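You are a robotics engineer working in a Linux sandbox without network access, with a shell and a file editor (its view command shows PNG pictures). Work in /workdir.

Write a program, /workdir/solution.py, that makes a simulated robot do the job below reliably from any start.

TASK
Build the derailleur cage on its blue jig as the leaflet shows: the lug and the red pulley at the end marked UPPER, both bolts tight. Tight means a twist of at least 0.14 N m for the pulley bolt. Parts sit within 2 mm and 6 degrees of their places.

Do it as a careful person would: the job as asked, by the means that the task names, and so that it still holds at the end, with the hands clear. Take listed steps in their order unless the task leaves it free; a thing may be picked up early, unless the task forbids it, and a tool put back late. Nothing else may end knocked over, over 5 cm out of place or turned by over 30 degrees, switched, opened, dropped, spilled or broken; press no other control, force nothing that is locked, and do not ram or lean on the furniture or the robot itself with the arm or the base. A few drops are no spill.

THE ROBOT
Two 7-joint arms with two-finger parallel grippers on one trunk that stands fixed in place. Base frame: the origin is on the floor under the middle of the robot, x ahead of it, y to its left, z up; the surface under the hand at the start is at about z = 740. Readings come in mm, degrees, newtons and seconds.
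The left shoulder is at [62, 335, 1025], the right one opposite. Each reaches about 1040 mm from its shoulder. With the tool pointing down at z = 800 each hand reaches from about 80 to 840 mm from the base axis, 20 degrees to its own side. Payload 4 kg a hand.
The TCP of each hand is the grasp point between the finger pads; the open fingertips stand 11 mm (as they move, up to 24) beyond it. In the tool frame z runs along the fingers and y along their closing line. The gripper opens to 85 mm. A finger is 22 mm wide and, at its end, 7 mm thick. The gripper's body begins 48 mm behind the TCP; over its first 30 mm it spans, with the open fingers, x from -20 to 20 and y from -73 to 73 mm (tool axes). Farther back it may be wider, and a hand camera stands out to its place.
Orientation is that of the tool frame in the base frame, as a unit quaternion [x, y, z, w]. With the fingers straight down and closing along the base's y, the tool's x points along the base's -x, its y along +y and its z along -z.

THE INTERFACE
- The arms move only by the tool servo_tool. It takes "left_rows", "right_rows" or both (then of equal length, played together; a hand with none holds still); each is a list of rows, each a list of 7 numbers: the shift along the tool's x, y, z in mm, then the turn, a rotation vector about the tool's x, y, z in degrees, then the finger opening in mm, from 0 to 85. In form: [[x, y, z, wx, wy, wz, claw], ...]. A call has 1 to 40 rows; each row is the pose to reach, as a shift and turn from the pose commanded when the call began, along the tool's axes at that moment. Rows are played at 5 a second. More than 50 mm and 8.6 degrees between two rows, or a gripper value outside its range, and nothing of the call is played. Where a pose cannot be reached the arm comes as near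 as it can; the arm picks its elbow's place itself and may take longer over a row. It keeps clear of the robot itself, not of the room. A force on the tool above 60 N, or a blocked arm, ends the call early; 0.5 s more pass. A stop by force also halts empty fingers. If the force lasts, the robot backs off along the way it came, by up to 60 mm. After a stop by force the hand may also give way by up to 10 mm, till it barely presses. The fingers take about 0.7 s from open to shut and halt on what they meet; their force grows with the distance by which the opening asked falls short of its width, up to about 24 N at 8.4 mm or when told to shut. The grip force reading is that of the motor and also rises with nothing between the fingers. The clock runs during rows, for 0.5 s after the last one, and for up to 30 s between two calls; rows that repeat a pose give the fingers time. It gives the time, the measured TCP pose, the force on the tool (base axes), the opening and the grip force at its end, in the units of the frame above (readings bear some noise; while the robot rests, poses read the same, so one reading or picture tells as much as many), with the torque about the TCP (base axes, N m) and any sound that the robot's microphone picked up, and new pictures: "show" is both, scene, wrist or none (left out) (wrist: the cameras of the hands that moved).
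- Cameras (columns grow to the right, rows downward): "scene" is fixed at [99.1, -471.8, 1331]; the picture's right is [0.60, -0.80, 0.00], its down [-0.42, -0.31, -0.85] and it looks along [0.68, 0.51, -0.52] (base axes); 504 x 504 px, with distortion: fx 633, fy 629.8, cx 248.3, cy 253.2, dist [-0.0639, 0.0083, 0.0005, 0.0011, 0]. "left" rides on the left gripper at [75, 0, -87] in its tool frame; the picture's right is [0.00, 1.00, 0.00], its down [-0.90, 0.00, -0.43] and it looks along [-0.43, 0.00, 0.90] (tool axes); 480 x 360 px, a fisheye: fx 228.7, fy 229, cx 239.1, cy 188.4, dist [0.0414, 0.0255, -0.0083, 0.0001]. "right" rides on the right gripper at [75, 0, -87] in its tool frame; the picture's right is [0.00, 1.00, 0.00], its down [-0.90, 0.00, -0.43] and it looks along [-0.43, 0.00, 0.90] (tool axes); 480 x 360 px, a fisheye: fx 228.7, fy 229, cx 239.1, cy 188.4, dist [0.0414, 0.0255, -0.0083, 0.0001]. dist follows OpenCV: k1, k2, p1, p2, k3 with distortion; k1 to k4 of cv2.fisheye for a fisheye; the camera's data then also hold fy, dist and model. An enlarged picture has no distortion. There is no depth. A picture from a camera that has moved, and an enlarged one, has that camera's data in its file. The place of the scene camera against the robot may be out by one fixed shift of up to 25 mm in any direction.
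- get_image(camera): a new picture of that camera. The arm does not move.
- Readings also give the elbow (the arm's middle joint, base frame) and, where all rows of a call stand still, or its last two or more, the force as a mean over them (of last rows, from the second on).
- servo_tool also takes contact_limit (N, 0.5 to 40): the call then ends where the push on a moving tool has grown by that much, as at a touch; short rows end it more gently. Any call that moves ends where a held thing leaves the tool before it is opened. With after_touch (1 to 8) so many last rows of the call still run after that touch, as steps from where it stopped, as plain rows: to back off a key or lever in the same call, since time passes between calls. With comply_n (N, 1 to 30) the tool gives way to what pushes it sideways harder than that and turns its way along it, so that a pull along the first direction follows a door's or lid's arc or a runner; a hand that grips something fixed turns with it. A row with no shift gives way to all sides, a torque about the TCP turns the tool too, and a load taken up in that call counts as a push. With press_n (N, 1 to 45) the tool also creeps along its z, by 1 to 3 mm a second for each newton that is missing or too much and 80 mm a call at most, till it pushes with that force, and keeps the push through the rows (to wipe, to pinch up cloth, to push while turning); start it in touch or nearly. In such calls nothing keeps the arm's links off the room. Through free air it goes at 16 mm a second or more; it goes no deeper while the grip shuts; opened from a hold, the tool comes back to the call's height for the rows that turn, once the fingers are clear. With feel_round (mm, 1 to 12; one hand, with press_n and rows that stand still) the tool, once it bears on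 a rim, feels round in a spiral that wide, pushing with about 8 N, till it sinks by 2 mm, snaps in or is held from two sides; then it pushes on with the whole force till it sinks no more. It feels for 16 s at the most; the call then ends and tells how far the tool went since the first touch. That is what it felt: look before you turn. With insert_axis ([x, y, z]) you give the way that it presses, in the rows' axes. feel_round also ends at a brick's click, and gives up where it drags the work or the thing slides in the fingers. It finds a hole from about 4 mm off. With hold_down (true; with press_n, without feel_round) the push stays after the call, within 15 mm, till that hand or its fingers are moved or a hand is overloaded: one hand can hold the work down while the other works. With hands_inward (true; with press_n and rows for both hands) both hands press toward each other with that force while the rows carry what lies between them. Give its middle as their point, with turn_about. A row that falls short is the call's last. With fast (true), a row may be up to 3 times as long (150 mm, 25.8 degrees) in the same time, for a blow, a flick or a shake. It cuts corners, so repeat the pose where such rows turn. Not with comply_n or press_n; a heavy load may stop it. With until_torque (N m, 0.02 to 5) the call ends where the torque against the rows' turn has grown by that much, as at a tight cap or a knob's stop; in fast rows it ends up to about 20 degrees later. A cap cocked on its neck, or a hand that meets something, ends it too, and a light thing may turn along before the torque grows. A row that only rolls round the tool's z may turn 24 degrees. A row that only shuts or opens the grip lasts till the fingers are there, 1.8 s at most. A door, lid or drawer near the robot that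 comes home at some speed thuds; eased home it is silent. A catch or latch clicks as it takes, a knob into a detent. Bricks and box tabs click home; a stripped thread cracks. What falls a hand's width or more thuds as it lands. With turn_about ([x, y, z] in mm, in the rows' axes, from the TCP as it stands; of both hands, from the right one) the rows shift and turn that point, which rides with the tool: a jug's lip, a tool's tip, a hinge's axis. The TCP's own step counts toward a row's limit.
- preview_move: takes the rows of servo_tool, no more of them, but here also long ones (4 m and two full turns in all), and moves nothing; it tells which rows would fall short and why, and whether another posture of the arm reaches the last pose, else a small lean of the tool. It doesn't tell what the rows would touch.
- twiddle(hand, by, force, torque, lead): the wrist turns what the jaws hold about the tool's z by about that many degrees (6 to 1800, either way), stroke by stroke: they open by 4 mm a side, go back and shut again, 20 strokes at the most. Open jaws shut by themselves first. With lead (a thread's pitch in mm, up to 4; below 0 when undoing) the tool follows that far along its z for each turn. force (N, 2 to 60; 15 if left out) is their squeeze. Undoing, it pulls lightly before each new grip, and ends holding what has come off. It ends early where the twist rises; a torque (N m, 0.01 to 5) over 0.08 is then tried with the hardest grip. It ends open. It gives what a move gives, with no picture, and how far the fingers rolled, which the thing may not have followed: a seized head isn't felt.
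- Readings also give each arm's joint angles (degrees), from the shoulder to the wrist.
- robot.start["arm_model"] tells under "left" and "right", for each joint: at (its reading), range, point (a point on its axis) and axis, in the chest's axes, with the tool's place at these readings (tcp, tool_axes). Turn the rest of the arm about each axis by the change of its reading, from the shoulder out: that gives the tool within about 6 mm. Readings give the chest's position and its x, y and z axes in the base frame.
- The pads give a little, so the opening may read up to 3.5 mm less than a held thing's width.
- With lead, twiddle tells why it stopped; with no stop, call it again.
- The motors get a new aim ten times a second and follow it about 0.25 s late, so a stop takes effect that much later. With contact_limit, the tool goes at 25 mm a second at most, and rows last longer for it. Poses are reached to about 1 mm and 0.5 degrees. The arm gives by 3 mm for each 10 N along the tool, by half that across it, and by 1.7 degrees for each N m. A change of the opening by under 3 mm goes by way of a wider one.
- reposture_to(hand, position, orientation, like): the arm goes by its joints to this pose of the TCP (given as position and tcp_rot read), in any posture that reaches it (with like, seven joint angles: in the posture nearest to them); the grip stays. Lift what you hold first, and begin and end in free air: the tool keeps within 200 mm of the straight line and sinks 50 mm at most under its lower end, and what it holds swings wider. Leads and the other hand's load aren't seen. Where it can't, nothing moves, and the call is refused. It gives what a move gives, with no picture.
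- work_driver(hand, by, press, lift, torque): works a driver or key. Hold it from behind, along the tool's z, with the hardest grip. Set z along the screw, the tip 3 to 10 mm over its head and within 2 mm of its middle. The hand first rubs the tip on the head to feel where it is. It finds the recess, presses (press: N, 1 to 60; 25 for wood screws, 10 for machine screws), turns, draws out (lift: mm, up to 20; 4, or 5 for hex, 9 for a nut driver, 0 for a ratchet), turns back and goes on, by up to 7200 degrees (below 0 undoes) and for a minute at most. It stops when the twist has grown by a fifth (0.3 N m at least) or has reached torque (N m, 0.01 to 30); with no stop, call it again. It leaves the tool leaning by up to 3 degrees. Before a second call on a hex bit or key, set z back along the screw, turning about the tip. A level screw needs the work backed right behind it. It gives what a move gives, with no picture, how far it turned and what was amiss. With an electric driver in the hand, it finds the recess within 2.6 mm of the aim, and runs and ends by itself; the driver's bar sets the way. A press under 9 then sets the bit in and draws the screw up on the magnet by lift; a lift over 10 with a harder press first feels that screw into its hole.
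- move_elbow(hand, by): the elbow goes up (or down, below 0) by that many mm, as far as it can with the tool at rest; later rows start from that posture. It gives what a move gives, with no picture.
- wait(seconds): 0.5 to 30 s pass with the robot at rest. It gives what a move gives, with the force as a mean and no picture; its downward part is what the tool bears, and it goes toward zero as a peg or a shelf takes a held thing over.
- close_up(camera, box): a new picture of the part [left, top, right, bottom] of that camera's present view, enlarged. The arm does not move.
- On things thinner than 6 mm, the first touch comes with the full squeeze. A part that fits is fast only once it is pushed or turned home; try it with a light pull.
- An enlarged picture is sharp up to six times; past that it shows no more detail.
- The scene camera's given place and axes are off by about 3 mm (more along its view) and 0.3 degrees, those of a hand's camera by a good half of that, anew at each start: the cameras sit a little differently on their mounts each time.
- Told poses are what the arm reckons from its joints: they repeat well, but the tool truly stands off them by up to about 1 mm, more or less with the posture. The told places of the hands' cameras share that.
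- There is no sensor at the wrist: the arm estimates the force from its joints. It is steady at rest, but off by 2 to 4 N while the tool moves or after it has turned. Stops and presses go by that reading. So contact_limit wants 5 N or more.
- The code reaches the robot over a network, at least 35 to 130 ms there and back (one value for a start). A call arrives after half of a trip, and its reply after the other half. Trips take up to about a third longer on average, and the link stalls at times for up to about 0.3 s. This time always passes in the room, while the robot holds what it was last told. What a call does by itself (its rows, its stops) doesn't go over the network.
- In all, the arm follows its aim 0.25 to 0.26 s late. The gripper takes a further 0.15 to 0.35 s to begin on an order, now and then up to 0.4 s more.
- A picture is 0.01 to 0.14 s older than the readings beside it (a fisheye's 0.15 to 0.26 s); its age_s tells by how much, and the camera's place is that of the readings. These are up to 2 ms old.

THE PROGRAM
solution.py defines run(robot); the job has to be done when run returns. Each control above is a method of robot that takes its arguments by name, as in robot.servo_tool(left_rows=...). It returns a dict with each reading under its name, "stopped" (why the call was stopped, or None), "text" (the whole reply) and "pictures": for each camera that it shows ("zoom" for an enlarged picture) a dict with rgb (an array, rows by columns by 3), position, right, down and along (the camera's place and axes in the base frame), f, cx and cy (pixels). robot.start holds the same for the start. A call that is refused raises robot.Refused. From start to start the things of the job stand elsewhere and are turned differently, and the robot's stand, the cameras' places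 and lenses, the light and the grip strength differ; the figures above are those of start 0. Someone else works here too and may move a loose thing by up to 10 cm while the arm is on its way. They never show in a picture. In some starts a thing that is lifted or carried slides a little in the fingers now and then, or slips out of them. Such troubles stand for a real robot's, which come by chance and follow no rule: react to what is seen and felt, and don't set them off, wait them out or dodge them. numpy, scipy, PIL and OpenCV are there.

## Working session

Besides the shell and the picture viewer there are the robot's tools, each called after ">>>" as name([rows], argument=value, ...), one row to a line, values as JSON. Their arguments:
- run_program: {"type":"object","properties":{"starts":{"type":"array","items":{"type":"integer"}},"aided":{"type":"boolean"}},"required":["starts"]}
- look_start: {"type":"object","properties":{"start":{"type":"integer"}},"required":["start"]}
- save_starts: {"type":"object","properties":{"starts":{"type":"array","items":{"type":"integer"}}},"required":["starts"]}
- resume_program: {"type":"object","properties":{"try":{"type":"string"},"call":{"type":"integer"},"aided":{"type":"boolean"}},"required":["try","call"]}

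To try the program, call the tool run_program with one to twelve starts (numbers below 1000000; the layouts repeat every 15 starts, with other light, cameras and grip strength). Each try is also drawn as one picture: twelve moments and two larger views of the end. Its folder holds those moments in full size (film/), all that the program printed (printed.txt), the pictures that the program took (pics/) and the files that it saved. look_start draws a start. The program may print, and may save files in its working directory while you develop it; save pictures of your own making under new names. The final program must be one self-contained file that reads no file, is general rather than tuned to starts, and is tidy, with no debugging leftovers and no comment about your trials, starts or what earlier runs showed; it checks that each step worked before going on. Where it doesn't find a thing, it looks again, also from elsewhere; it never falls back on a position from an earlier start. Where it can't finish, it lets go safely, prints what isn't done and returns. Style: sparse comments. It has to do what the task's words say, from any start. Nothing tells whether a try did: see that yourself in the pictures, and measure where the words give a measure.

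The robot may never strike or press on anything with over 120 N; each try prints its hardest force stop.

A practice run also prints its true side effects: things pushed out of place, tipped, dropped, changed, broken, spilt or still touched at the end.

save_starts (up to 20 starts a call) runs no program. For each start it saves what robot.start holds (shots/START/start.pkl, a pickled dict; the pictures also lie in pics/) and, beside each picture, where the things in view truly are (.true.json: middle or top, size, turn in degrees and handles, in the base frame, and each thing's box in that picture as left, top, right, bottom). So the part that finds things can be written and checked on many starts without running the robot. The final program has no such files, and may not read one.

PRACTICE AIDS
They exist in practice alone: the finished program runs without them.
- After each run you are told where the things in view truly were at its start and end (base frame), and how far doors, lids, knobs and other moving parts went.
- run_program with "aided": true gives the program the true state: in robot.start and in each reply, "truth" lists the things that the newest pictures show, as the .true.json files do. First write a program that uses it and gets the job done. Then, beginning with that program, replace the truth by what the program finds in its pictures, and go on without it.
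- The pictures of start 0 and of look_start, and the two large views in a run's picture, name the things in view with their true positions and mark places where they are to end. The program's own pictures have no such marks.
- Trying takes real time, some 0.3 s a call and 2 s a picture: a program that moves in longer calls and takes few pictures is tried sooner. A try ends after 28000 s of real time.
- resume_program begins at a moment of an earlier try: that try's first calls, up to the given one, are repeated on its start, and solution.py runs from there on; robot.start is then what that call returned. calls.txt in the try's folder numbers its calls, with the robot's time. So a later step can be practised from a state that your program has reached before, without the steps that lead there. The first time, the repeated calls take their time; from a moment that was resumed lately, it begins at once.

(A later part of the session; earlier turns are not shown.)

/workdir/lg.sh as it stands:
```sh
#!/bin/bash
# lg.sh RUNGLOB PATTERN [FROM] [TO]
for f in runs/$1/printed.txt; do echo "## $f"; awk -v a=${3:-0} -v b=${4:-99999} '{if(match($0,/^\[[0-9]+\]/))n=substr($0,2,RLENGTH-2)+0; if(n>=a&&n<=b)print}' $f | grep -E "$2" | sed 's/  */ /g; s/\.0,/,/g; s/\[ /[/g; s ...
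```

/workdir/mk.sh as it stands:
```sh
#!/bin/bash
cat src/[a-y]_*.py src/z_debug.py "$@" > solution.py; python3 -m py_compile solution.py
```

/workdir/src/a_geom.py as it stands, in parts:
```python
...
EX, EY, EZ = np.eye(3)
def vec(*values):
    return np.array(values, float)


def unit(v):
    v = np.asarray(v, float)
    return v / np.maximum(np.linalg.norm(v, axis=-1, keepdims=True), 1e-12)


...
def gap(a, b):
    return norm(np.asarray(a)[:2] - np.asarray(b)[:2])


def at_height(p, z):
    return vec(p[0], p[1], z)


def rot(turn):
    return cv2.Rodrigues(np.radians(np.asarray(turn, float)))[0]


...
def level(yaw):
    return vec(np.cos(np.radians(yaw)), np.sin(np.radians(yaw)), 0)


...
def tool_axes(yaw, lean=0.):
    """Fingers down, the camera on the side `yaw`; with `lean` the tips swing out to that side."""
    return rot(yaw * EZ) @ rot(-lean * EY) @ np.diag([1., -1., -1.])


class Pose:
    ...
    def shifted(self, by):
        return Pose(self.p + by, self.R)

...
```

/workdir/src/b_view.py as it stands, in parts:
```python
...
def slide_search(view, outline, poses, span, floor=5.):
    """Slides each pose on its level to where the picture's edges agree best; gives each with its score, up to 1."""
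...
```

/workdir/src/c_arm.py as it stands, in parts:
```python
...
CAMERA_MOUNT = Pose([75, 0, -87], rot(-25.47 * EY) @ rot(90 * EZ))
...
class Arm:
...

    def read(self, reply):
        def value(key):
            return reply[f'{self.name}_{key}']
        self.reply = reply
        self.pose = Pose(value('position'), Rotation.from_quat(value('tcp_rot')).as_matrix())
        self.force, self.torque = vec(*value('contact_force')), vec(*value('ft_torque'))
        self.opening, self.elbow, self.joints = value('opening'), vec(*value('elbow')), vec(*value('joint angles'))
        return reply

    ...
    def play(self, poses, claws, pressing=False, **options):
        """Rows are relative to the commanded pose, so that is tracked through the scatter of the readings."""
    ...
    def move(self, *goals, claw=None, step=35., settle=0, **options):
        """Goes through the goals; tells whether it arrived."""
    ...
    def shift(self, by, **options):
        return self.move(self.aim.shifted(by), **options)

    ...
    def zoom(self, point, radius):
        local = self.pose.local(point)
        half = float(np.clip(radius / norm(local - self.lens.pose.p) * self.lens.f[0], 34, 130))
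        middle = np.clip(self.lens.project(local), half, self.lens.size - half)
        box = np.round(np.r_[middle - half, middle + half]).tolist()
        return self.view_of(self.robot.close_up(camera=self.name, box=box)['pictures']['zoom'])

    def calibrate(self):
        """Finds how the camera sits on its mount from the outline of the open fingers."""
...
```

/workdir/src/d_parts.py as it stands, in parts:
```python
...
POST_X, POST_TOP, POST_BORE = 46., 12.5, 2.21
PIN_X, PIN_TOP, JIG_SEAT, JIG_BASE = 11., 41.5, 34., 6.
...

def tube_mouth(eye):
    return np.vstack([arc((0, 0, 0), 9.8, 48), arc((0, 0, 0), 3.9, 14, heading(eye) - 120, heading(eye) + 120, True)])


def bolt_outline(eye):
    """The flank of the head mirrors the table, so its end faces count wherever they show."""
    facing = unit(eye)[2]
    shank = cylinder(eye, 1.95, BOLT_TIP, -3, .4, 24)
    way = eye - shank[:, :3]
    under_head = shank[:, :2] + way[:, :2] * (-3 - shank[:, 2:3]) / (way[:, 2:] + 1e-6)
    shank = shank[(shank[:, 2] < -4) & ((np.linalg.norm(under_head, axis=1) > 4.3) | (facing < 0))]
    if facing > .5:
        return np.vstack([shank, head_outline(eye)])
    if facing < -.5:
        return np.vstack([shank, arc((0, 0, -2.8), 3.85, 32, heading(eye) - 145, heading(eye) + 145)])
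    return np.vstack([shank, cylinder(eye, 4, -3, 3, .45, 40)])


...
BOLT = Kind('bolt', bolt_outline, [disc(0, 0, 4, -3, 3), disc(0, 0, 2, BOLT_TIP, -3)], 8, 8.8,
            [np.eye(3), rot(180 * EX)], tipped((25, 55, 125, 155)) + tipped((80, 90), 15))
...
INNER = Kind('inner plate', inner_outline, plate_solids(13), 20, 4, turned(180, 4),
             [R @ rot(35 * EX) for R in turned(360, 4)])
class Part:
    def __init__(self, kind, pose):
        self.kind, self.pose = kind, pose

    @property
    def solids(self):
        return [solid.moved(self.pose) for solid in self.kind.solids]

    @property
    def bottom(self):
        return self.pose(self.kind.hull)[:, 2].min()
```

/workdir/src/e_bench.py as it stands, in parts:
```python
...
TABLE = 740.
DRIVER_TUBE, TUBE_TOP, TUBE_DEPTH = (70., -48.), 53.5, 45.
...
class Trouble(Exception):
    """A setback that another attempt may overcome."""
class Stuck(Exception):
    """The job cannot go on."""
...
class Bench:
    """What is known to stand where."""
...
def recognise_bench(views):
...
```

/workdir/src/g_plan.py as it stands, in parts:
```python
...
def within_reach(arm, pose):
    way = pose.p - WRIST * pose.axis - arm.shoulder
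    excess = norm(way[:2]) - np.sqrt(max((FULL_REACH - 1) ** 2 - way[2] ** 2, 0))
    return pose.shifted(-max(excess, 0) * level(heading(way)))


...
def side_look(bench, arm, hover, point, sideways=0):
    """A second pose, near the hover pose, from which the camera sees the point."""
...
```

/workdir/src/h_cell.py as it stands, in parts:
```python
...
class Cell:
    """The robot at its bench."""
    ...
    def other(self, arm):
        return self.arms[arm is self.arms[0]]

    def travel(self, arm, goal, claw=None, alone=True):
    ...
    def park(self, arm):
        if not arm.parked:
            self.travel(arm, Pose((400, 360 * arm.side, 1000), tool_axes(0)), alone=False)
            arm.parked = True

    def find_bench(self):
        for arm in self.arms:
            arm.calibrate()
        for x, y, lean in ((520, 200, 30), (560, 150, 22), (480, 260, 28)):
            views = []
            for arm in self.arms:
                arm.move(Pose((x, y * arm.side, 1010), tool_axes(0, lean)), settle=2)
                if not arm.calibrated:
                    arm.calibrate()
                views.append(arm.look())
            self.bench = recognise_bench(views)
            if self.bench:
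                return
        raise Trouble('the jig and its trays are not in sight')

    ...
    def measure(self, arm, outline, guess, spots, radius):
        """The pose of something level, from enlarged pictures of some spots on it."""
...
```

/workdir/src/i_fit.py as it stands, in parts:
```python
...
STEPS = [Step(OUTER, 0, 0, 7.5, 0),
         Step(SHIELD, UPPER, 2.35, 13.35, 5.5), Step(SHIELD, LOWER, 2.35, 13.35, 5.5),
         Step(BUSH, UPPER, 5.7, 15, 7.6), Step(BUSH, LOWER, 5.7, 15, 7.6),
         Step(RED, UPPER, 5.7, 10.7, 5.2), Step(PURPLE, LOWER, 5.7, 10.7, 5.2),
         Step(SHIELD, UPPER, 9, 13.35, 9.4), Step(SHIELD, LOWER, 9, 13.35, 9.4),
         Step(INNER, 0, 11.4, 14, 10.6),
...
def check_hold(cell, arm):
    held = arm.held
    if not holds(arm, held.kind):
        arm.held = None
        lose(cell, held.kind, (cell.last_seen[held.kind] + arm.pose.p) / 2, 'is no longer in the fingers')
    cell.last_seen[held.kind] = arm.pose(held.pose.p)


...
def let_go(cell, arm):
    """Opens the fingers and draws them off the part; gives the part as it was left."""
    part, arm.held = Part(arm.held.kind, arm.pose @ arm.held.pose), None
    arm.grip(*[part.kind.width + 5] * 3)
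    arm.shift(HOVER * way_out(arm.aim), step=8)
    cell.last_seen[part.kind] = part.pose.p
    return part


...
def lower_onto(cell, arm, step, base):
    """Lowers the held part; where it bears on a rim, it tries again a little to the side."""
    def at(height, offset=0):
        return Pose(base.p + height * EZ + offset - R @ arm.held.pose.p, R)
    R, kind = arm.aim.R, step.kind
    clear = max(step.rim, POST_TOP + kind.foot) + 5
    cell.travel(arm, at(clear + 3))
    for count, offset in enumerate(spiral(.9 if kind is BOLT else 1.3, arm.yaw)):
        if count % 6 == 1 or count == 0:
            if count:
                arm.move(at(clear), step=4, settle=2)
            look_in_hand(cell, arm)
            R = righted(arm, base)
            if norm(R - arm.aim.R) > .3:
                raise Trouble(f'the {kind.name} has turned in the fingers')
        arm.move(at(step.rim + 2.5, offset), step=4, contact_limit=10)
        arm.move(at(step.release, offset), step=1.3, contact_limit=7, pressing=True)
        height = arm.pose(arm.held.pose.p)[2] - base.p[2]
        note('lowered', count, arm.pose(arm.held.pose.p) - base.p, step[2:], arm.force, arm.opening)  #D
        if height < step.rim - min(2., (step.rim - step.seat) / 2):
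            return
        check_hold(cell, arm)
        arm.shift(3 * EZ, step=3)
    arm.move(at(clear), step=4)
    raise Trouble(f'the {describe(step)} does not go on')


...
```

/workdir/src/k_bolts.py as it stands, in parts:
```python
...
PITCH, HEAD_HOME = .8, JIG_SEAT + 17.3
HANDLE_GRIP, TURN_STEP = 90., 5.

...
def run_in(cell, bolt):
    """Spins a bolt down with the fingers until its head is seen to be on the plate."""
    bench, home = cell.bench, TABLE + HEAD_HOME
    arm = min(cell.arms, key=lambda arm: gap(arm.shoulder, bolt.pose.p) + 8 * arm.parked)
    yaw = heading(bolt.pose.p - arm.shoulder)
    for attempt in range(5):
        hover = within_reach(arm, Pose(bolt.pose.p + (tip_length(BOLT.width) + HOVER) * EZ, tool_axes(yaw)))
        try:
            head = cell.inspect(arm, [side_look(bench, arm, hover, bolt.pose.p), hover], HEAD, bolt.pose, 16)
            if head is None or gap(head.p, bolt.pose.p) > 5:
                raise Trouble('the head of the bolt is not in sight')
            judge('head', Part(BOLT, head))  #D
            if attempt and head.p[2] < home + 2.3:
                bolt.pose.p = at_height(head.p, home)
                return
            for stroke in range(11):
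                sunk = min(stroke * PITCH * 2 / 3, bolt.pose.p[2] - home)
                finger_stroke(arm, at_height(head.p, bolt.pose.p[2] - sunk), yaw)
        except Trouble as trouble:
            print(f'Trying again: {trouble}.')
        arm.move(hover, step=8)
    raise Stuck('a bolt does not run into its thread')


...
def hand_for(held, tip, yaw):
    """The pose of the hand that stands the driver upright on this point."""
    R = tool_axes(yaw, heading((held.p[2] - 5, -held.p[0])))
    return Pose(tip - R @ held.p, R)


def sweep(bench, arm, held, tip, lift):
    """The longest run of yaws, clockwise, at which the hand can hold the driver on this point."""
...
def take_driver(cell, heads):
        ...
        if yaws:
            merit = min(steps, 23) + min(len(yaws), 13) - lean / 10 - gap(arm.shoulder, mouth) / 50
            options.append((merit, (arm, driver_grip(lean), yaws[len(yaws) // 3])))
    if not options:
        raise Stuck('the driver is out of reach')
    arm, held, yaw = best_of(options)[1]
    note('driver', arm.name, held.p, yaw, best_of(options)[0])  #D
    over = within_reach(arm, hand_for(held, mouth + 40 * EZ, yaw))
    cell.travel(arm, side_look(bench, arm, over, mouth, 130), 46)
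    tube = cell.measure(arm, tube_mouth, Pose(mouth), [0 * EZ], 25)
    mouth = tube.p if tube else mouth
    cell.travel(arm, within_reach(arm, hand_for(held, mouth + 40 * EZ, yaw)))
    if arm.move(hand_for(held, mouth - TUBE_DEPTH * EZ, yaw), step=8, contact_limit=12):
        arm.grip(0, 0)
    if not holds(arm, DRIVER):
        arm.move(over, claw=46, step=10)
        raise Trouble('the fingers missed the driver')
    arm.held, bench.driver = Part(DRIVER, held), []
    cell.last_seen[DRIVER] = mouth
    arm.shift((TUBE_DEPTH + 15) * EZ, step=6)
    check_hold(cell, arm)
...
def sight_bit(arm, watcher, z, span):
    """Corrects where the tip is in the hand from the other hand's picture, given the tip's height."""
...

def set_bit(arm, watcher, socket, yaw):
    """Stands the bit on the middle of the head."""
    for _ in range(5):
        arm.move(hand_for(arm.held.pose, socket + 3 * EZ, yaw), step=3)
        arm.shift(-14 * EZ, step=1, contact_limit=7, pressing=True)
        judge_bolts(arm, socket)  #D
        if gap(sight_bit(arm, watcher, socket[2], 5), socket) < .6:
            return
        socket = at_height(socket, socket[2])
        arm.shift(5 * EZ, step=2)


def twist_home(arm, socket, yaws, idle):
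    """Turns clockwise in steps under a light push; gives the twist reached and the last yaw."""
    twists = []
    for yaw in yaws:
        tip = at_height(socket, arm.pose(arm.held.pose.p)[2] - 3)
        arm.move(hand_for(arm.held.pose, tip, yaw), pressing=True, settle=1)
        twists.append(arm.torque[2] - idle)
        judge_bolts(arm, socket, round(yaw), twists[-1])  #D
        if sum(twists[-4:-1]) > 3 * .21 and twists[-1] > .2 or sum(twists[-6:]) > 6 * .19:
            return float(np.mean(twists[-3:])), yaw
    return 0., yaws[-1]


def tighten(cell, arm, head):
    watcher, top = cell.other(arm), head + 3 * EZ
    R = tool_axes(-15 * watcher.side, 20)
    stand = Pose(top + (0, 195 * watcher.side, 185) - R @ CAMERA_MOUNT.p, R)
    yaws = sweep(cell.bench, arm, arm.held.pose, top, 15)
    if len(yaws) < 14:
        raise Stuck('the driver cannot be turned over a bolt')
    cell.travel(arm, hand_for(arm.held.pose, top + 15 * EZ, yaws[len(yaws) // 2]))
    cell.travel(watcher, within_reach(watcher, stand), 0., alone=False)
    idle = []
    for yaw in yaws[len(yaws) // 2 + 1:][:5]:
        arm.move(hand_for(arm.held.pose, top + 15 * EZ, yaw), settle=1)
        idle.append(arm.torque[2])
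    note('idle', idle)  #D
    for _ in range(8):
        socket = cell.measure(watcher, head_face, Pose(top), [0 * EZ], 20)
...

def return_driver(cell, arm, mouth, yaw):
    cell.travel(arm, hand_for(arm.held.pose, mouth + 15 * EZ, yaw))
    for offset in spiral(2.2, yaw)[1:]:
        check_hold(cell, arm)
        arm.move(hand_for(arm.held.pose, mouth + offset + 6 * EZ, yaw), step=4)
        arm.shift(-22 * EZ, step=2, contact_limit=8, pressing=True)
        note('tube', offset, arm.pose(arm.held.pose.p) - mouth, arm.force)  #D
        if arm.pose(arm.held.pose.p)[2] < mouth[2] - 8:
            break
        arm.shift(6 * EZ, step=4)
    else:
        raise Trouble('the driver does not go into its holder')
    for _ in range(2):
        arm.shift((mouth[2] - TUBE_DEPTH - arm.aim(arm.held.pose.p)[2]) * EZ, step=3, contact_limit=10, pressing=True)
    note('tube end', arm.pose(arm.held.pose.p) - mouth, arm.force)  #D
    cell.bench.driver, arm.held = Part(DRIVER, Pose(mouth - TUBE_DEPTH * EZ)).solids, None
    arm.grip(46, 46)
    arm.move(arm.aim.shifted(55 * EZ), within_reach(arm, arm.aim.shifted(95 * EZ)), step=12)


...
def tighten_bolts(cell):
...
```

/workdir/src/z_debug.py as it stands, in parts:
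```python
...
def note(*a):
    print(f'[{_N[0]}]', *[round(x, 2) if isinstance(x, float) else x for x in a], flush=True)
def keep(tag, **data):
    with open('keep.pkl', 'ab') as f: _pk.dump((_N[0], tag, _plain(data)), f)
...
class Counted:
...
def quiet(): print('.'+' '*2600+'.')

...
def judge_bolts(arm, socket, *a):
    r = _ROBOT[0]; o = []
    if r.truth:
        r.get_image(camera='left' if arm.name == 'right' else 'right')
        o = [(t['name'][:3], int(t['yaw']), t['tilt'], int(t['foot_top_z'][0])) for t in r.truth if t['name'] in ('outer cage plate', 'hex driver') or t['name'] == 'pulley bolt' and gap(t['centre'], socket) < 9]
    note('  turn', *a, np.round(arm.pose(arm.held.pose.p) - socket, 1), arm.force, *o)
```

```bash
cd /workdir && for r in 018 019 020 021 022; do tail -n 12 runs/${r}_start10/printed.txt | cut -c1-260; echo; done
```

```text
[41] 0 22.8 24.4 (-45.0, -91.0, 46.0)
[45]   servo_tool stopped in row 13 (left hand): the torque grew by the amount asked; the commanded pose is now the measured one
[46] 0.08 7.0 (-44.0, -90.0, 46.0)
[50]   servo_tool stopped in row 8 (left hand): the torque grew by the amount asked; the commanded pose is now the measured one
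[51] 0.12 17.38 (-44.0, -90.0, 46.0)
[56] 0.15 -8.02 (-45.0, -90.0, 45.0)
[61] 0.17 -8.15 (-45.0, -91.0, 46.0)
[65]   servo_tool stopped in row 11 (left hand): the torque grew by the amount asked; the commanded pose is now the measured one
[66] 0.19 12.05 (-46.0, -91.0, 45.0)
[70]   servo_tool stopped in row 4 (left hand): the torque grew by the amount asked; the commanded pose is now the measured one
[71] 0.22 25.54 (-46.0, -91.0, 45.0)
[76] 0.26 -7.68 (-47.0, -92.0, 45.0)

[67] bit [ 1.35  0.56 -0.03] guess [-0.13 -0.09 -0.03] 0.82 [-0.01  0.    1.  ]
[68]   servo_tool right hand out of reach, approached as far as the arm can: row 1 (row 1: joint 4 at its end (1 is at the shoulder); short by 2.0 mm and 4.0 degrees)
[69] -25 [-0.02 -0.13 -0.02] [-0.7 -0.2  4.8] 0.14 25.2 ('out', [641.0, 135.0], -91.0, 0, 774.0) ('pul', [639.0, 176.0], -50.0, 0, 779.0) ('hex', [639.0, 177.0], -126.0, 1, 794.0)
[70]   servo_tool right hand out of reach, approached as far as the arm can: row 2 (row 2: joint 4 at its end (1 is at the shoulder); short by 4.0 mm and 6.0 degrees)
[71] -30 [-1.22 -1.64 -1.38] [ 1.7 -1.3  5.9] 0.11 25.2 ('out', [641.0, 134.0], -91.0, 0, 774.0) ('pul', [639.0, 176.0], -50.0, 0, 779.0) ('hex', [637.0, 176.0], -129.0, 2, 792.0)
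[72]   servo_tool right hand out of reach, approached as far as the arm can: row 1 (row 1: joint 4 at its end (1 is at the shoulder); short by 3.0 mm and 5.0 degrees)
[73] -35 [-2.08 -1.76 -2.8 ] [ 0.  -0.7  3.4] 0.15 25.2 ('out', [641.0, 134.0], -90.0, 0, 774.0) ('pul', [638.0, 176.0], -49.0, 0, 779.0) ('hex', [636.0, 175.0], -130.0, 2, 791.0)
[74]   servo_tool right hand out of reach, approached as far as the arm can: row 1 (row 1: joint 4 at its end (1 is at the shoulder); short by 5.0 mm and 4.0 degrees)
[75] [-0.9 -1.5  2.2] [('out', [641.0, 134.0], -90.0, 0, 774.0), ('pul', [638.0, 176.0], -49.0, 0, 779.0), ('hex', [636.0, 175.0], -130.0, 2, 791.0)]
[76]   servo_tool right hand out of reach, approached as far as the arm can: row 4 (row 4: joint 4 at its end (1 is at the shoulder); short by 4.0 mm and 1.0 degrees)
[77] [-2.4  0.   1.4] [('out', [641.0, 134.0], -90.0, 0, 774.0), ('pul', [638.0, 176.0], -49.0, 0, 780.0), ('hex', [636.0, 175.0], -131.0, 2, 791.0)]
[78] bit [-0.51 -3.06 -1.88] guess [-1.88 -1.87 -1.88] 0.9 [-0.03  0.    1.  ]

[73] 90 90.4 [-1.31 -1.36 -1.22] [-0.8 -1.2  6.5] -0.06 25.2 ('out', [641.0, 135.0], -89.0, 0, 774.0) ('pul', [637.0, 177.0], -38.0, 0, 779.0) ('hex', [636.0, 175.0], -15.0, 2, 791.0)
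[75] 85 85.7 [-1.12 -1.34 -1.22] [-0.6 -0.3  7. ] -0.04 25.2 ('out', [641.0, 135.0], -89.0, 0, 774.0) ('pul', [637.0, 177.0], -38.0, 0, 779.0) ('hex', [636.0, 175.0], -19.0, 2, 791.0)
[77] 80 80.58 [-0.41 -1.53 -1.29] [ 0.4 -0.7  5.2] 0.09 25.2 ('out', [641.0, 135.0], -90.0, 0, 774.0) ('pul', [638.0, 177.0], -43.0, 1, 779.0) ('hex', [636.0, 175.0], -24.0, 2, 791.0)
[79] 75 75.86 [-0.3  -1.43 -1.21] [0.8 0.1 6.7] 0.06 25.2 ('out', [641.0, 135.0], -90.0, 0, 774.0) ('pul', [638.0, 177.0], -47.0, 1, 779.0) ('hex', [637.0, 175.0], -29.0, 2, 791.0)
[81] 70 70.8 [ 0.08 -1.44 -1.2 ] [ 0.5 -0.8  6.1] 0.11 25.2 ('out', [641.0, 135.0], -91.0, 0, 774.0) ('pul', [638.0, 177.0], -52.0, 1, 779.0) ('hex', [637.0, 175.0], -34.0, 2, 791.0)
[83] 65 65.88 [ 0.36 -1.27 -0.99] [0.7 0.1 4.5] 0.06 25.2 ('out', [641.0, 135.0], -92.0, 1, 774.0) ('pul', [639.0, 176.0], -57.0, 1, 779.0) ('hex', [637.0, 175.0], -39.0, 2, 791.0)
[85] 60 59.8 [ 0.76 -1.35 -1.09] [ 0.4 -0.6  8.2] 0.12 25.2 ('out', [641.0, 135.0], -92.0, 0, 774.0) ('pul', [639.0, 176.0], -62.0, 0, 779.0) ('hex', [639.0, 176.0], -45.0, 0, 791.0)
[86] bit [ 1.39 -1.3  -1.09] guess [ 0.76 -1.35 -1.09] 0.8 [-0.01 -0.    1.  ]
[88] [-0.3 -3.   6.5] [('out', [641.0, 135.0], -91.0, 0, 774.0), ('pul', [639.0, 177.0], -61.0, 0, 779.0), ('hex', [638.0, 176.0], -40.0, 0, 791.0)]
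[90] [ 1.5 -2.6  5. ] [('out', [641.0, 135.0], -89.0, 0, 774.0), ('pul', [637.0, 177.0], -59.0, 0, 779.0), ('hex', [637.0, 176.0], -39.0, 0, 791.0)]
[91] bit [-0.73 -1.64 -1.39] guess [-1.02 -1.14 -1.39] 0.78 [ 0. -0.  1.]
                                                                                                                                                                                                                                                                    

[21] 55 aim -2.0 is -0.14 F 4.0
[22] 60 aim -2.0 is -0.22 F 5.8
[23] 65 aim -2.0 is -0.26 F 4.4
[24] 70 aim -2.0 is -0.15 F 5.1
[25] up aim 3.0 is 2.85 F 0.1
[26] rest aim 3.0 is 2.75 F -0.2
[27] up aim 8.0 is 7.05 F -0.5
[28] near aim 0.69 is 0.25 F -0.2
[29] press_n aim -0.25 is -0.25 F 6.0
[30] rest aim -0.25 is -0.25 F 5.9
[31] up aim 4.75 is 0.55 F -1.8
                                                                                                                                                                                                                                                                    

[11] -37.91 -37.13 [ 2.02 -0.37  0.13] [ 1.7 -2.8  3. ] 0.4 25.5 32.9 ('out', [641.0, 135.0], -93.0, 0, 774.0) ('pul', [640.0, 176.0], -64.0, 0, 779.0) ('hex', [640.0, 176.0], -48.0, 0, 791.0)
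[13] -43.91 -43.47 [ 1.62 -0.77  0.12] [ 0.  -3.7  1.1] 0.36 25.9 32.4 ('out', [641.0, 135.0], -93.0, 0, 774.0) ('pul', [640.0, 176.0], -64.0, 0, 779.0) ('hex', [640.0, 177.0], -48.0, 0, 791.0)
[15] -49.91 -49.58 [ 0.93 -0.91  0.11] [ 0.4 -2.2  2. ] 0.26 25.5 32.7 ('out', [641.0, 135.0], -93.0, 0, 774.0) ('pul', [640.0, 176.0], -64.0, 1, 779.0) ('hex', [641.0, 178.0], -47.0, 1, 791.0)
[17] -55.91 -55.64 [ 0.74 -1.14  0.2 ] [-0.6 -4.3  1. ] 0.39 25.2 33.1 ('out', [641.0, 135.0], -93.0, 1, 774.0) ('pul', [640.0, 177.0], -64.0, 1, 779.0) ('hex', [641.0, 178.0], -48.0, 1, 791.0)
[19] -61.91 -61.17 [ 1.33 -0.95  0.22] [ 1.  -2.2  1.6] 0.46 25.2 33.2 ('out', [641.0, 135.0], -93.0, 0, 774.0) ('pul', [641.0, 177.0], -65.0, 1, 779.0) ('hex', [641.0, 177.0], -49.0, 1, 791.0)
[21] -67.91 -67.08 [ 0.3  -1.03  0.1 ] [-0.9 -3.6  3.5] 0.48 25.5 32.8 ('out', [641.0, 135.0], -93.0, 0, 774.0) ('pul', [640.0, 177.0], -65.0, 0, 779.0) ('hex', [640.0, 177.0], -49.0, 0, 792.0)
[23] -73.91 -73.3 [ 0.81 -0.45  0.1 ] [-1.  -3.5  2.2] 0.53 25.9 32.8 ('out', [641.0, 135.0], -93.0, 1, 774.0) ('pul', [641.0, 177.0], -65.0, 1, 779.0) ('hex', [642.0, 177.0], -48.0, 1, 791.0)
[25] -79.91 -79.63 [-0.23 -0.84  0.5 ] [-0.7 -2.8  1.1] 0.26 25.5 33.0 ('out', [641.0, 135.0], -93.0, 1, 774.0) ('pul', [641.0, 177.0], -64.0, 1, 779.0) ('hex', [642.0, 177.0], -48.0, 1, 791.0)
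[27] -85.91 -85.52 [ 0.22 -0.86  0.51] [ 1.  -4.6  0.9] 0.52 25.2 32.3 ('out', [641.0, 135.0], -93.0, 1, 773.0) ('pul', [641.0, 177.0], -64.0, 2, 779.0) ('hex', [643.0, 177.0], -48.0, 2, 791.0)
[29] [-3.2 -2.3  3.6] [('out', [641.0, 135.0], -92.0, 0, 774.0), ('pul', [639.0, 177.0], -62.0, 0, 779.0), ('hex', [642.0, 177.0], -36.0, 2, 791.0)]
[31] [0.22 0.32 6.48] [-1.2 -0.7 -0.2] [('out', [641.0, 135.0], -91.0, 0, 774.0), ('pul', [639.0, 176.0], -61.0, 0, 779.0), ('hex', [643.0, 178.0], -36.0, 2, 798.0)]
                                                                                                                                                                                                                                                                    
```

```bash
cd /workdir && W=150 ./lg.sh 026_start7 . 500 700 | grep -n -B4 -A3 "is tight" | cut -c1-150; W=150 ./lg.sh 026_start10 . 347 700 | grep -B4 -A3 "is tight"
```

```text
15-[526] turn 45 0.16 [0.8 -0.1 -3.3] [-1.1 1.4 4.8] ('out', -92, 1, 774) ('pul', 100, 1, 779) ('hex', -3, 2, 791)
16-[528] turn 40 0.19 [1. -0.7 -3. ] [-2. -0.1 4.9] ('out', -93, 1, 774) ('pul', 99, 1, 779) ('hex', -4, 2, 791)
17-[530] turn 35 0.34 [1.3 -0.7 -3. ] [-1. 1.7 4.2] ('out', -93, 1, 774) ('pul', 98, 1, 779) ('hex', -6, 2, 791)
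18-[532] turn 30 0.37 [1.2 -0.6 -3.1] [0.4 -0.1 5.2] ('out', -93, 1, 774) ('pul', 98, 1, 779) ('hex', -6, 1, 791)
19:A bolt is tight, at about 0.30 N m.
20-[534] tip change [1.83 -0.83 0.29]
21-[538] stopped in row 8 (right hand): touch
22-[538] tube [0. 0. 0.] [0.26 0.27 -0.81] [-1.6 1. -0.7]
[409] turn 51 0.18 [-0.9 -0.4 -3.2] [1.2 -0.5 4.7] ('out', -92, 0, 774) ('pul', -36, 1, 779) ('hex', -79, 1, 791)
[411] turn 46 0.14 [-0.9 -0.3 -3.2] [0.8 -0.4 4.3] ('out', -92, 0, 774) ('pul', -41, 1, 779) ('hex', -84, 1, 791)
[413] turn 41 0.3 [-1.3 -0.3 -3.2] [1.5 -1.7 2.4] ('out', -93, 0, 774) ('pul', -45, 0, 779) ('hex', -89, 0, 791)
[415] turn 36 0.47 [0. 0.8 -3.3] [1.6 -0.5 3.1] ('out', -93, 0, 774) ('pul', -46, 0, 779) ('hex', -90, 0, 791)
A bolt is tight, at about 0.31 N m.
[425] idle [np.float64(-0.05), np.float64(0.07), np.float64(0.1), np.float64(-0.01), np.float64(0.03)]
[426] measure [639.7 175.76 794.3 ] [-0.46 -0.3 0. ] -0.0 [0.63] 0.92
[428] bit [-0.42 -5.69 -0. ] 0.87
--
[462] turn 71 0.12 [1.4 0.4 -2.4] [0.7 2.1 3.2] ('out', -92, 0, 774) ('pul', -79, 1, 779) ('hex', -62, 1, 791)
[464] turn 66 0.2 [1.7 0.4 -2.3] [-1.1 -1.1 3.4] ('out', -93, 1, 774) ('pul', -84, 1, 779) ('hex', -67, 1, 791)
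[466] turn 61 0.58 [2.4 0.9 -2.4] [1.1 -0.9 3.4] ('out', -93, 0, 774) ('pul', -85, 1, 779) ('hex', -69, 1, 791)
[468] turn 56 0.42 [2.7 0.4 -2.4] [2.3 -0.2 0.9] ('out', -93, 1, 774) ('pul', -85, 1, 779) ('hex', -69, 1, 791)
A bolt is tight, at about 0.40 N m.
[470] tip change [-5.98 0.87 -2.69]
[474] tube [0. 0. 0.] [0.31 -0.21 -16.02] [-1.5 1.1 -0.6]
[476] tube end [0.41 0.09 -44.82] [-0.1 0.2 0. ]
```

```bash
cd /workdir && cut -c1-200 runs/027_start7/printed.txt | grep -v "^\[" | head -12; sed -n 360,385p runs/026_start7/calls.txt | tr '\n' ';'
```

```text
94 0.26/0.03 0.23/0.05 0.18/0.06 0.13/0.03 0.17/0.04 0.02/0.01 0.12/0.04 0.21/0.03 0.19/0.01 0.09/0.03 0.04/0.04
-36 0.19/0.03 0.17/0.05 -0.01/0.04 0.23/0.04 0.01/0.03 0.05/0.04 0.07/0.03 0.19/0.03 0.22/0.04 0.24/0.04 0.23/0.03
94 0.16/0.01 0.15/0.09 0.18/0.03 0.15/0.03 0.03/0.03 0.10/0.03 -0.06/0.04 0.17/0.03 -0.06/0.02 -0.03/0.03 0.07/0.04
until 0.08 [60, 60, 2]
until 0.12 [60, 60, 3]
until 0.16 [60, 1, 4]
until 0.2 [60, 60, 2]
.                                                                                                                                                                                                       
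360 701.4 s servo_tool;361 703.1 s servo_tool;362 703.2 s close_up;363 705.0 s servo_tool;364 705.1 s close_up;365 708.9 s servo_tool;366 709.0 s close_up;367 711.4 s servo_tool;368 715.4 s servo_tool;369 717.0 s servo_tool;370 719.5 s servo_tool;371 722.4 s servo_tool;372 726.8 s servo_tool;373 727.7 s servo_tool;374 728.7 s servo_tool;375 729.7 s servo_tool;376 730.6 s servo_tool;377 731.6 s servo_tool;378 731.7 s close_up;379 735.1 s servo_tool;380 735.2 s close_up;381 736.0 s servo_tool;382 738.3 s servo_tool;383 738.4 s get_image;384 738.5 s close_up;385 739.7 s servo_tool;
```

```bash
cd /workdir && python3 - <<'EOF'
import re
s=open('src/k_bolts.py').read()
a=s.index('def set_bit'); b=s.index('def return_driver')
new='''def set_bit(arm, watcher, socket, yaw):
    """Stands the bit on the middle of the head."""
    for attempt in range(4):
        if attempt:
            arm.shift(5 * EZ, step=2)
        arm.move(hand_for(arm.held.pose, socket + 3 * EZ, yaw), step=3)
        arm.shift(-14 * EZ, step=1, contact_limit=7, pressing=True)
        judge_bolts(arm, socket)  #D
        if arm.load.p[2] < socket[2] - 2.2 and attempt or gap(sight_bit(arm, watcher, socket[2], 5), socket) < .8:
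            return


def turn_bit(arm, place, yaw, push=3.):
    """Turns the driver about its tip under a light push; gives the twist that the arm reads."""
    tip = arm.aim(arm.held.pose.p) + .5 * (place - arm.load.p)
    arm.move(hand_for(arm.held.pose, at_height(tip, arm.load.p[2] - push), yaw), pressing=True, settle=1)
    judge_bolts(arm, place, round(yaw), arm.torque[2])  #D
    return arm.torque[2]


def twist_home(arm, socket, yaws):
    """Turns clockwise until the handle slips in the fingers, then eases off; gives the twist reached.

    The reading scatters from move to move, so means are compared, with and without the load."""
    twists = []
    for yaw in yaws[1:-1]:
        twists.append(turn_bit(arm, socket, yaw))
        if len(twists) > 7 and np.mean(twists[-3:]) > np.mean(twists[:-3]) + .27:
            break
    loaded = [turn_bit(arm, socket, yaw - turn) for turn in np.linspace(1, TURN_STEP + 2, 7)]
    eased = [turn_bit(arm, socket, yaw + EASING - turn, 2) for turn in np.linspace(0, TURN_STEP + 2, 8)]
    return float(np.mean(loaded) - np.mean(eased[1:]))


def draw_bit(cell, arm, watcher, top):
    """Draws the bit out with a waggle, and makes sure that the cage has stayed on the jig."""
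    plate = next(part.pose for part in cell.bench.fitted if part.kind is INNER)

    def distance_seen():
        view = watcher.zoom(top, 30)
        return slide_search(view, inner_outline, [plate], 8, INNER.contrast)[0][1].p @ unit(at_height(top - view.pose.p, 0))
    down, tip, yaw = distance_seen(), at_height(top, arm.load.p[2]), arm.yaw
    for swing in (4, 7, 10, 13, 7, 10):
        rises = np.linspace(-1, 5.8, 17)
        poses = [hand_for(arm.held.pose, tip + rise * EZ + swing / 10 * level(45 * k), yaw + swing * level(90 * k)[1])
                 for k, rise in enumerate(rises)]
        arm.play(poses, [0.] * len(poses), pressing=True)
        note('drawn', arm.load.p - tip, distance_seen() - down)  #D
        judge_bolts(arm, top)  #D
        if distance_seen() < down + 1.8:
            arm.shift(4 * EZ, step=2)
            return
        arm.move(hand_for(arm.held.pose, tip - EZ, yaw), step=1, contact_limit=9, pressing=True)
    raise Stuck('the bit is jammed in a bolt')


def tighten(cell, arm, head):
    watcher, top = cell.other(arm), head + 3 * EZ
    R = tool_axes(-15 * watcher.side, 20)
    stand = Pose(top + (0, 195 * watcher.side, 185) - R @ CAMERA_MOUNT.p, R)
    yaws = sweep(cell.bench, arm, arm.held.pose, top, 15)
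    if len(yaws) < 14:
        raise Stuck('the driver cannot be turned over a bolt')
    cell.travel(arm, hand_for(arm.held.pose, top + 15 * EZ, yaws[0]))
    cell.travel(watcher, within_reach(watcher, stand), 0., alone=False)
    for _ in range(8):
        socket = cell.measure(watcher, head_face, Pose(top), [0 * EZ], 20)
        if socket is None:
            raise Trouble('the head of the bolt is not in sight')
        arm.move(*(hand_for(arm.held.pose, socket.p + lift * EZ, yaws[0]) for lift in (15, 4)), step=6, contact_limit=9)
        check_hold(cell, arm)
        sight_bit(arm, watcher, arm.load.p[2], 9)
        set_bit(arm, watcher, socket.p, yaws[0])
        twist = twist_home(arm, socket.p, yaws)
        note('twist', twist)  #D
        draw_bit(cell, arm, watcher, top)
        sight_bit(arm, watcher, arm.load.p[2], 9)
        arm.shift(9 * EZ)
        if twist > TIGHT:
            return twist
    raise Stuck('a bolt does not come tight')


'''
s=s[:a]+new+s[b:]
s=s.replace("HANDLE_GRIP, TURN_STEP = 90., 5.","HANDLE_GRIP, TURN_STEP, EASING, TIGHT = 90., 5., 17., .19")
s=s.replace('''    cell.travel(arm, side_look(bench, arm, over, mouth, 130), 46)
    tube = cell.measure(arm, tube_mouth, Pose(mouth), [0 * EZ], 25)
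    mouth = tube.p if tube else mouth
    cell.travel(arm, within_reach(arm, hand_for(held, mouth + 40 * EZ, yaw)))
''','''    cell.travel(arm, over, 46)
''')
s=s.replace("arm.pose(arm.held.pose.p)","arm.load.p")
s=s.replace("bolt.pose.p = at_height(head.p, home)","bolt.pose.p[2] = home")
open('src/k_bolts.py','w').write(s)
s=open('src/i_fit.py').read()
s=s.replace("arm.pose(arm.held.pose.p)","arm.load.p").replace("arm.pose @ arm.held.pose","arm.load")
open('src/i_fit.py','w').write(s)
s=open('src/c_arm.py').read()
s=s.replace('''    def read(self, reply):
''','''    @property
    def load(self):
        """The pose of what the fingers hold."""
        return self.pose @ self.held.pose

    def read(self, reply):
''')
open('src/c_arm.py','w').write(s)
s=open('src/d_parts.py').read()
a=s.index('def tube_mouth');b=s.index('def bolt_outline')
open('src/d_parts.py','w').write(s[:a]+s[b:])
EOF
cat > dev/r1.py <<'EOF'
def rebuild(robot,n=12):
    cell=Cell(robot)
    for a in cell.arms:
        a.move(within_reach(a,a.aim.shifted(80*EZ)),claw=a.opening if a.opening<85 else 85)
        a.move(Pose((400,360*a.side,1000),tool_axes(0)),claw=85)
    cell.find_bench();b=cell.bench
    for st in STEPS[:n]:
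        b.fitted.append(Part(st.kind,b.jig@Pose((st.end*POST_X,0,HEAD_HOME if st.kind is BOLT else JIG_SEAT+1.5+st.seat))));cell.missing[st.kind]-=1
    return cell
def run(robot):
    robot=Counted(robot)
    cell=rebuild(robot)
    try:
        tighten_bolts(cell)
        for arm in cell.arms:cell.park(arm)
        print('DONE')
    except (Stuck,Trouble) as e: print('STUCK',e)
    quiet()
EOF
./mk.sh dev/r1.py
```

```text
(no output)
```

>>> resume_program(try="026_start7", call=364, aided=true)

```text
start 7: the program crashed; ended at 725 s after 23 calls; force stops 0; side effects: none; picture: runs/028_start7/film.png
truly, at the start (base frame, mm): outer cage plate middle [601.0, 214.0, 767.0], turned -90.0 degrees; inner cage plate middle [693.0, 215.0, 761.0], turned -90.0 degrees; upper pulley middle [658.0, -115.0, 762.0], turned -90.0 degrees; pulley bush middle [711.0, -111.0, 750.0], turned -90.0 degrees; dust shield middle [576.0, -98.0, 761.0], turned -90.0 degrees; dust shield middle [576.0, -174.0, 761.0], turned -90.0 degrees; lower pulley middle [658.0, -193.0, 762.0], turned -90.0 degrees; pulley bush middle [610.0, -195.0, 762.0], turned -90.0 degrees; dust shield middle [576.0, -136.0, 761.0], turned -90.0 degrees; dust shield middle [576.0, -212.0, 761.0], turned -90.0 degrees; pulley bolt middle [678.0, -60.0, 747.0], turned 88.0 degrees; pulley bolt middle [806.0, -116.0, 747.0], turned 100.0 degrees; nineteen tooth sprocket middle [578.0, -356.0, 788.0], turned 90.0 degrees; hex driver middle [718.0, -203.0, 815.0], turned -90.0 degrees; seventeen tooth sprocket middle [633.0, -356.0, 784.0], turned 90.0 degrees; leaflet middle [887.0, 140.0, 873.0], turned -81.0 degrees
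truly, at the end (base frame, mm): outer cage plate middle [641.0, 35.0, 781.0], turned -89.0 degrees; inner cage plate middle [638.0, 31.0, 787.0], turned -90.0 degrees; upper pulley middle [637.0, 77.0, 781.0], turned -48.0 degrees; lower pulley middle [639.0, -15.0, 781.0], turned -1.0 degrees; pulley bolt middle [638.0, 76.0, 787.0], turned 117.0 degrees; pulley bolt middle [639.0, -16.0, 787.0], turned 142.0 degrees; nineteen tooth sprocket middle [578.0, -356.0, 788.0], turned 90.0 degrees; seventeen tooth sprocket middle [633.0, -356.0, 784.0], turned 90.0 degrees; hex driver middle [718.0, -203.0, 815.0], turned -90.0 degrees; twenty-five tooth sprocket middle [687.0, -357.0, 801.0], turned 90.0 degrees; fifteen tooth sprocket middle [578.0, -472.0, 780.0], turned 90.0 degrees; twenty-one tooth sprocket middle [633.0, -472.0, 793.0], turned 90.0 degrees; twenty-three tooth sprocket middle [688.0, -472.0, 797.0], turned 90.0 degrees
[9] calibration left 0.88 [ 1.98 -1.77 -1.43] [0.04 0.01 0.11]
[11] calibration right 0.76 [ 1.39 -0.22 -0.96] [-0.02  0.01 -0.04]
Traceback (most recent call last):
  File "solution.py", line 1878, in run
    cell=rebuild(robot)
  File "solution.py", line 1872, in rebuild
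    cell.find_bench();b=cell.bench
    ~~~~~~~~~~~~~~~^^
  File "solution.py", line 1298, in find_bench
    raise Trouble('the jig and its trays are not in sight')
<run_path>.Trouble: the jig and its trays are not in sight
```

```bash
cd /workdir && cat dev/lib.py dev/t3.py
```

```text
import glob,pickle,sys,os
for f in sorted(glob.glob('/workdir/src/[a-z]_*.py')): exec(compile(open(f).read(),f,'exec'))
def keep(*a,**k):pass
def _un(x):
    if isinstance(x,tuple) and x and isinstance(x[0],str) and x[0]=='Pose': return Pose(x[1],x[2])
    if isinstance(x,tuple) and x and isinstance(x[0],str) and x[0]=='View':
        v=View.__new__(View);v.__dict__.update(_un(x[1]));v._cache={};return v
    if isinstance(x,dict): return {k:_un(v) for k,v in x.items()}
    if isinstance(x,list): return [_un(v) for v in x]
    return x
def load(pat):
    out=[]
    for fn in sorted(glob.glob(f'/workdir/runs/{pat}/keep.pkl')):
        with open(fn,'rb') as f:
            while True:
                try:n,t,d=pickle.load(f)
                except (EOFError,pickle.UnpicklingError):break
                d=_un(d);d['n']=n;d['tag']=t;d['run']=fn.split('/')[-2];out.append(d)
    return out
def ortho(v,c,hx,hy,res,z=None,grid=None,gain=1):
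    X,Y=np.meshgrid(c[0]+hx-np.arange(0,2*hx,res),c[1]+hy-np.arange(0,2*hy,res),indexing='ij')
    u=v.project(np.stack([X,Y,X*0+(c[2] if z is None else z)],-1));im=np.clip(sample(v.rgb,u)*v.inside(u)[...,None].astype(float)*gain,0,255).astype(np.uint8)
    im=np.ascontiguousarray(im)
    if grid:
        for x in np.arange(-(hx//grid)*grid,hx,grid):
            for y in np.arange(-(hy//grid)*grid,hy,grid): cv2.circle(im,(int(round((hy-y)/res)),int(round((hx-x)/res))),1+(x==0 and y==0),(0,255,0),-1)
    return im
def tile(ims,cols,name='pics/a.png',scale=1):
    h=max(i.shape[0] for i in ims);w=max(i.shape[1] for i in ims)
    W=np.zeros((h*((len(ims)+cols-1)//cols),w*cols,3),np.uint8)
    for k,i in enumerate(ims):
        if i.ndim==2:i=np.repeat(np.clip(i,0,255)[...,None],3,2)
        W[h*(k//cols):h*(k//cols)+i.shape[0],w*(k%cols):w*(k%cols)+i.shape[1]]=i
    if scale!=1:W=cv2.resize(W,None,fx=scale,fy=scale,interpolation=cv2.INTER_AREA if scale<1 else cv2.INTER_CUBIC)
    cv2.imwrite('/workdir/'+name,W[...,::-1])
def draw(v,pts,col=(0,255,0),im=None,text=None):
    im=v.rgb.copy() if im is None else im
    for u in v.project(np.asarray(pts)[:,:3]):
        if v.inside(u):cv2.circle(im,(int(round(u[0])),int(round(u[1]))),1,col,-1)
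    if text:cv2.putText(im,text,(4,18),0,.6,(255,255,0),2)
    return im
def crop(v,c,r,n=200):
    s=v.scale(c);u=v.project(c);k=n/(2*r*s)
    im=cv2.warpAffine(v.rgb,np.array([[k,0,n/2-k*u[0]],[0,k,n/2-k*u[1]]]),(n,n),flags=cv2.INTER_CUBIC)
    cc=(v.centre-u)*k+n/2
    return View(dict(rgb=im,f=v.f[0]*k,fy=v.f[1]*k,cx=cc[0],cy=cc[1]),v.pose,v.hand,v.opening)
def overlay(v,kind,p,r=None,n=240,text=None):
    o=kind.outline if hasattr(kind,'outline') else kind
    w=crop(v,p.p,r or kind.reach+4,n);im=w.rgb.copy()
    for u in w.project(placed(o(p.local(v.pose.p)),p)[:,:3]):
        if w.inside(u,1):im[int(round(u[1])),int(round(u[0]))]=(0,255,0);im[int(round(u[1]))+1,int(round(u[0]))]=(0,160,0)
    if text:cv2.putText(im,text,(3,13),0,.45,(255,255,0),1)
    return im
NM={'dust shield':SHIELD,'pulley bush':BUSH,'pulley bolt':BOLT,'upper pulley':RED,'lower pulley':PURPLE,'outer cage plate':OUTER,'inner cage plate':INNER}
KN={k.name:k for k in [*NM.values(),HEAD,DRIVER]}
exec(open('dev/lib.py').read())
import time
def note(*a):
    if a[0]=='plan':print('     ',*[round(x,1) if isinstance(x,float) else x for x in a[1:]],round(time.time()-t,1))
class Rb:start=pickle.load(open('shots/0/start.pkl','rb'))
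for fn in sorted(glob.glob(f'runs/{sys.argv[1]}')):
    S=load(fn[5:]);t=time.time()
    cell=Cell(Rb);B=cell.bench=recognise_bench(S[0]['views']);sv=[d for d in S if d['tag']=='survey']
    B.loose=inventory(B,sv[0]['stations'],{INNER:1,OUTER:1},[])+inventory(B,sv[1]['stations'],{PURPLE:1,RED:1,SHIELD:4,BUSH:2,BOLT:2},[])
    print(fn,len(B.fixed),len(B.loose),round(time.time()-t))
    for step in STEPS:
        seat = B.jig @ Pose((step.end * POST_X, 0, JIG_SEAT + 1.5 + max(step.release, step.seat)+(1.5 if step.kind is BOLT else .5)));t=time.time()
        P=[p for p in B.loose if p.kind is step.kind]
        try:
            if P:B.loose.remove(choose(cell,P,seat)[0])
        except Trouble as e:print(e)
        B.fitted.append(Part(step.kind,B.jig@Pose((step.end*POST_X,0,35.5+step.seat))))
```

```bash
cd /workdir && python3 - <<'EOF'
s=open('src/h_cell.py').read()
s=s.replace("""            self.bench = recognise_bench(views)
""","""            keep('bench', views=views)  #D
            self.bench = recognise_bench(views)
""")
open('src/h_cell.py','w').write(s)
s=open('dev/r1.py').read()
s=s.replace("    cell.find_bench();b=cell.bench\n","""    for a in cell.arms:a.calibrate();a.parked=True
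    robot.get_image(camera='scene');T={t['name']:vec(*t['centre']) for t in robot.truth}
    J=vec(*(np.round((T['inner cage plate'][:2]-(8,0))/10)*10+(8,0)),TABLE)
    b=cell.bench=Bench(Pose(J,rot(90*EZ)),Pose(J+(10,185,0)),Pose(at_height(T['hex driver']-(*DRIVER_TUBE,0),TABLE)),[])
""")
open('dev/r1.py','w').write(s)
EOF
./mk.sh dev/r1.py
```

```text
(no output)
```

>>> resume_program(try="026_start7", call=364, aided=true)

```text
start 7: the program ran to its end; ended at 889 s after 211 calls; force stops 0; side effects: none; picture: runs/029_start7/film.png
truly, at the start (base frame, mm): outer cage plate middle [601.0, 214.0, 767.0], turned -90.0 degrees; inner cage plate middle [693.0, 215.0, 761.0], turned -90.0 degrees; upper pulley middle [658.0, -115.0, 762.0], turned -90.0 degrees; pulley bush middle [711.0, -111.0, 750.0], turned -90.0 degrees; dust shield middle [576.0, -98.0, 761.0], turned -90.0 degrees; dust shield middle [576.0, -174.0, 761.0], turned -90.0 degrees; lower pulley middle [658.0, -193.0, 762.0], turned -90.0 degrees; pulley bush middle [610.0, -195.0, 762.0], turned -90.0 degrees; dust shield middle [576.0, -136.0, 761.0], turned -90.0 degrees; dust shield middle [576.0, -212.0, 761.0], turned -90.0 degrees; pulley bolt middle [678.0, -60.0, 747.0], turned 88.0 degrees; pulley bolt middle [806.0, -116.0, 747.0], turned 100.0 degrees; nineteen tooth sprocket middle [578.0, -356.0, 788.0], turned 90.0 degrees; hex driver middle [718.0, -203.0, 815.0], turned -90.0 degrees; seventeen tooth sprocket middle [633.0, -356.0, 784.0], turned 90.0 degrees; leaflet middle [887.0, 140.0, 873.0], turned -81.0 degrees
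truly, at the end (base frame, mm): outer cage plate middle [641.0, 35.0, 781.0], turned -89.0 degrees; inner cage plate middle [638.0, 31.0, 787.0], turned -89.0 degrees; upper pulley middle [637.0, 76.0, 781.0], turned -47.0 degrees; lower pulley middle [639.0, -15.0, 781.0], turned 0.0 degrees; dust shield middle [637.0, 76.0, 778.0], turned -72.0 degrees; pulley bolt middle [637.0, 76.0, 787.0], turned 104.0 degrees; pulley bolt middle [639.0, -16.0, 787.0], turned 130.0 degrees; nineteen tooth sprocket middle [578.0, -356.0, 788.0], turned 90.0 degrees; fifteen tooth sprocket middle [578.0, -472.0, 780.0], turned 90.0 degrees; seventeen tooth sprocket middle [633.0, -356.0, 784.0], turned 90.0 degrees; twenty-one tooth sprocket middle [633.0, -472.0, 793.0], turned 90.0 degrees; twenty-five tooth sprocket middle [687.0, -357.0, 801.0], turned 90.0 degrees; twenty-three tooth sprocket middle [688.0, -472.0, 797.0], turned 90.0 degrees; hex driver middle [719.0, -202.0, 816.0], turned -74.0 degrees
                                                                                                                                                                                                                                                                                                                                                                                                                                                                                                                                                                                                                                                                                                                                                                                                                                                                                                                                                                                                                                                                                                                                                                                                                                                                                                                                                                                                                                       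                                                                                                                                                                                                                                                                                                                                                                                                                                                                                                                                                                                                                                                                                                                                                                                                                                                                                                                                                                                                                                                                                                                                                           .
```

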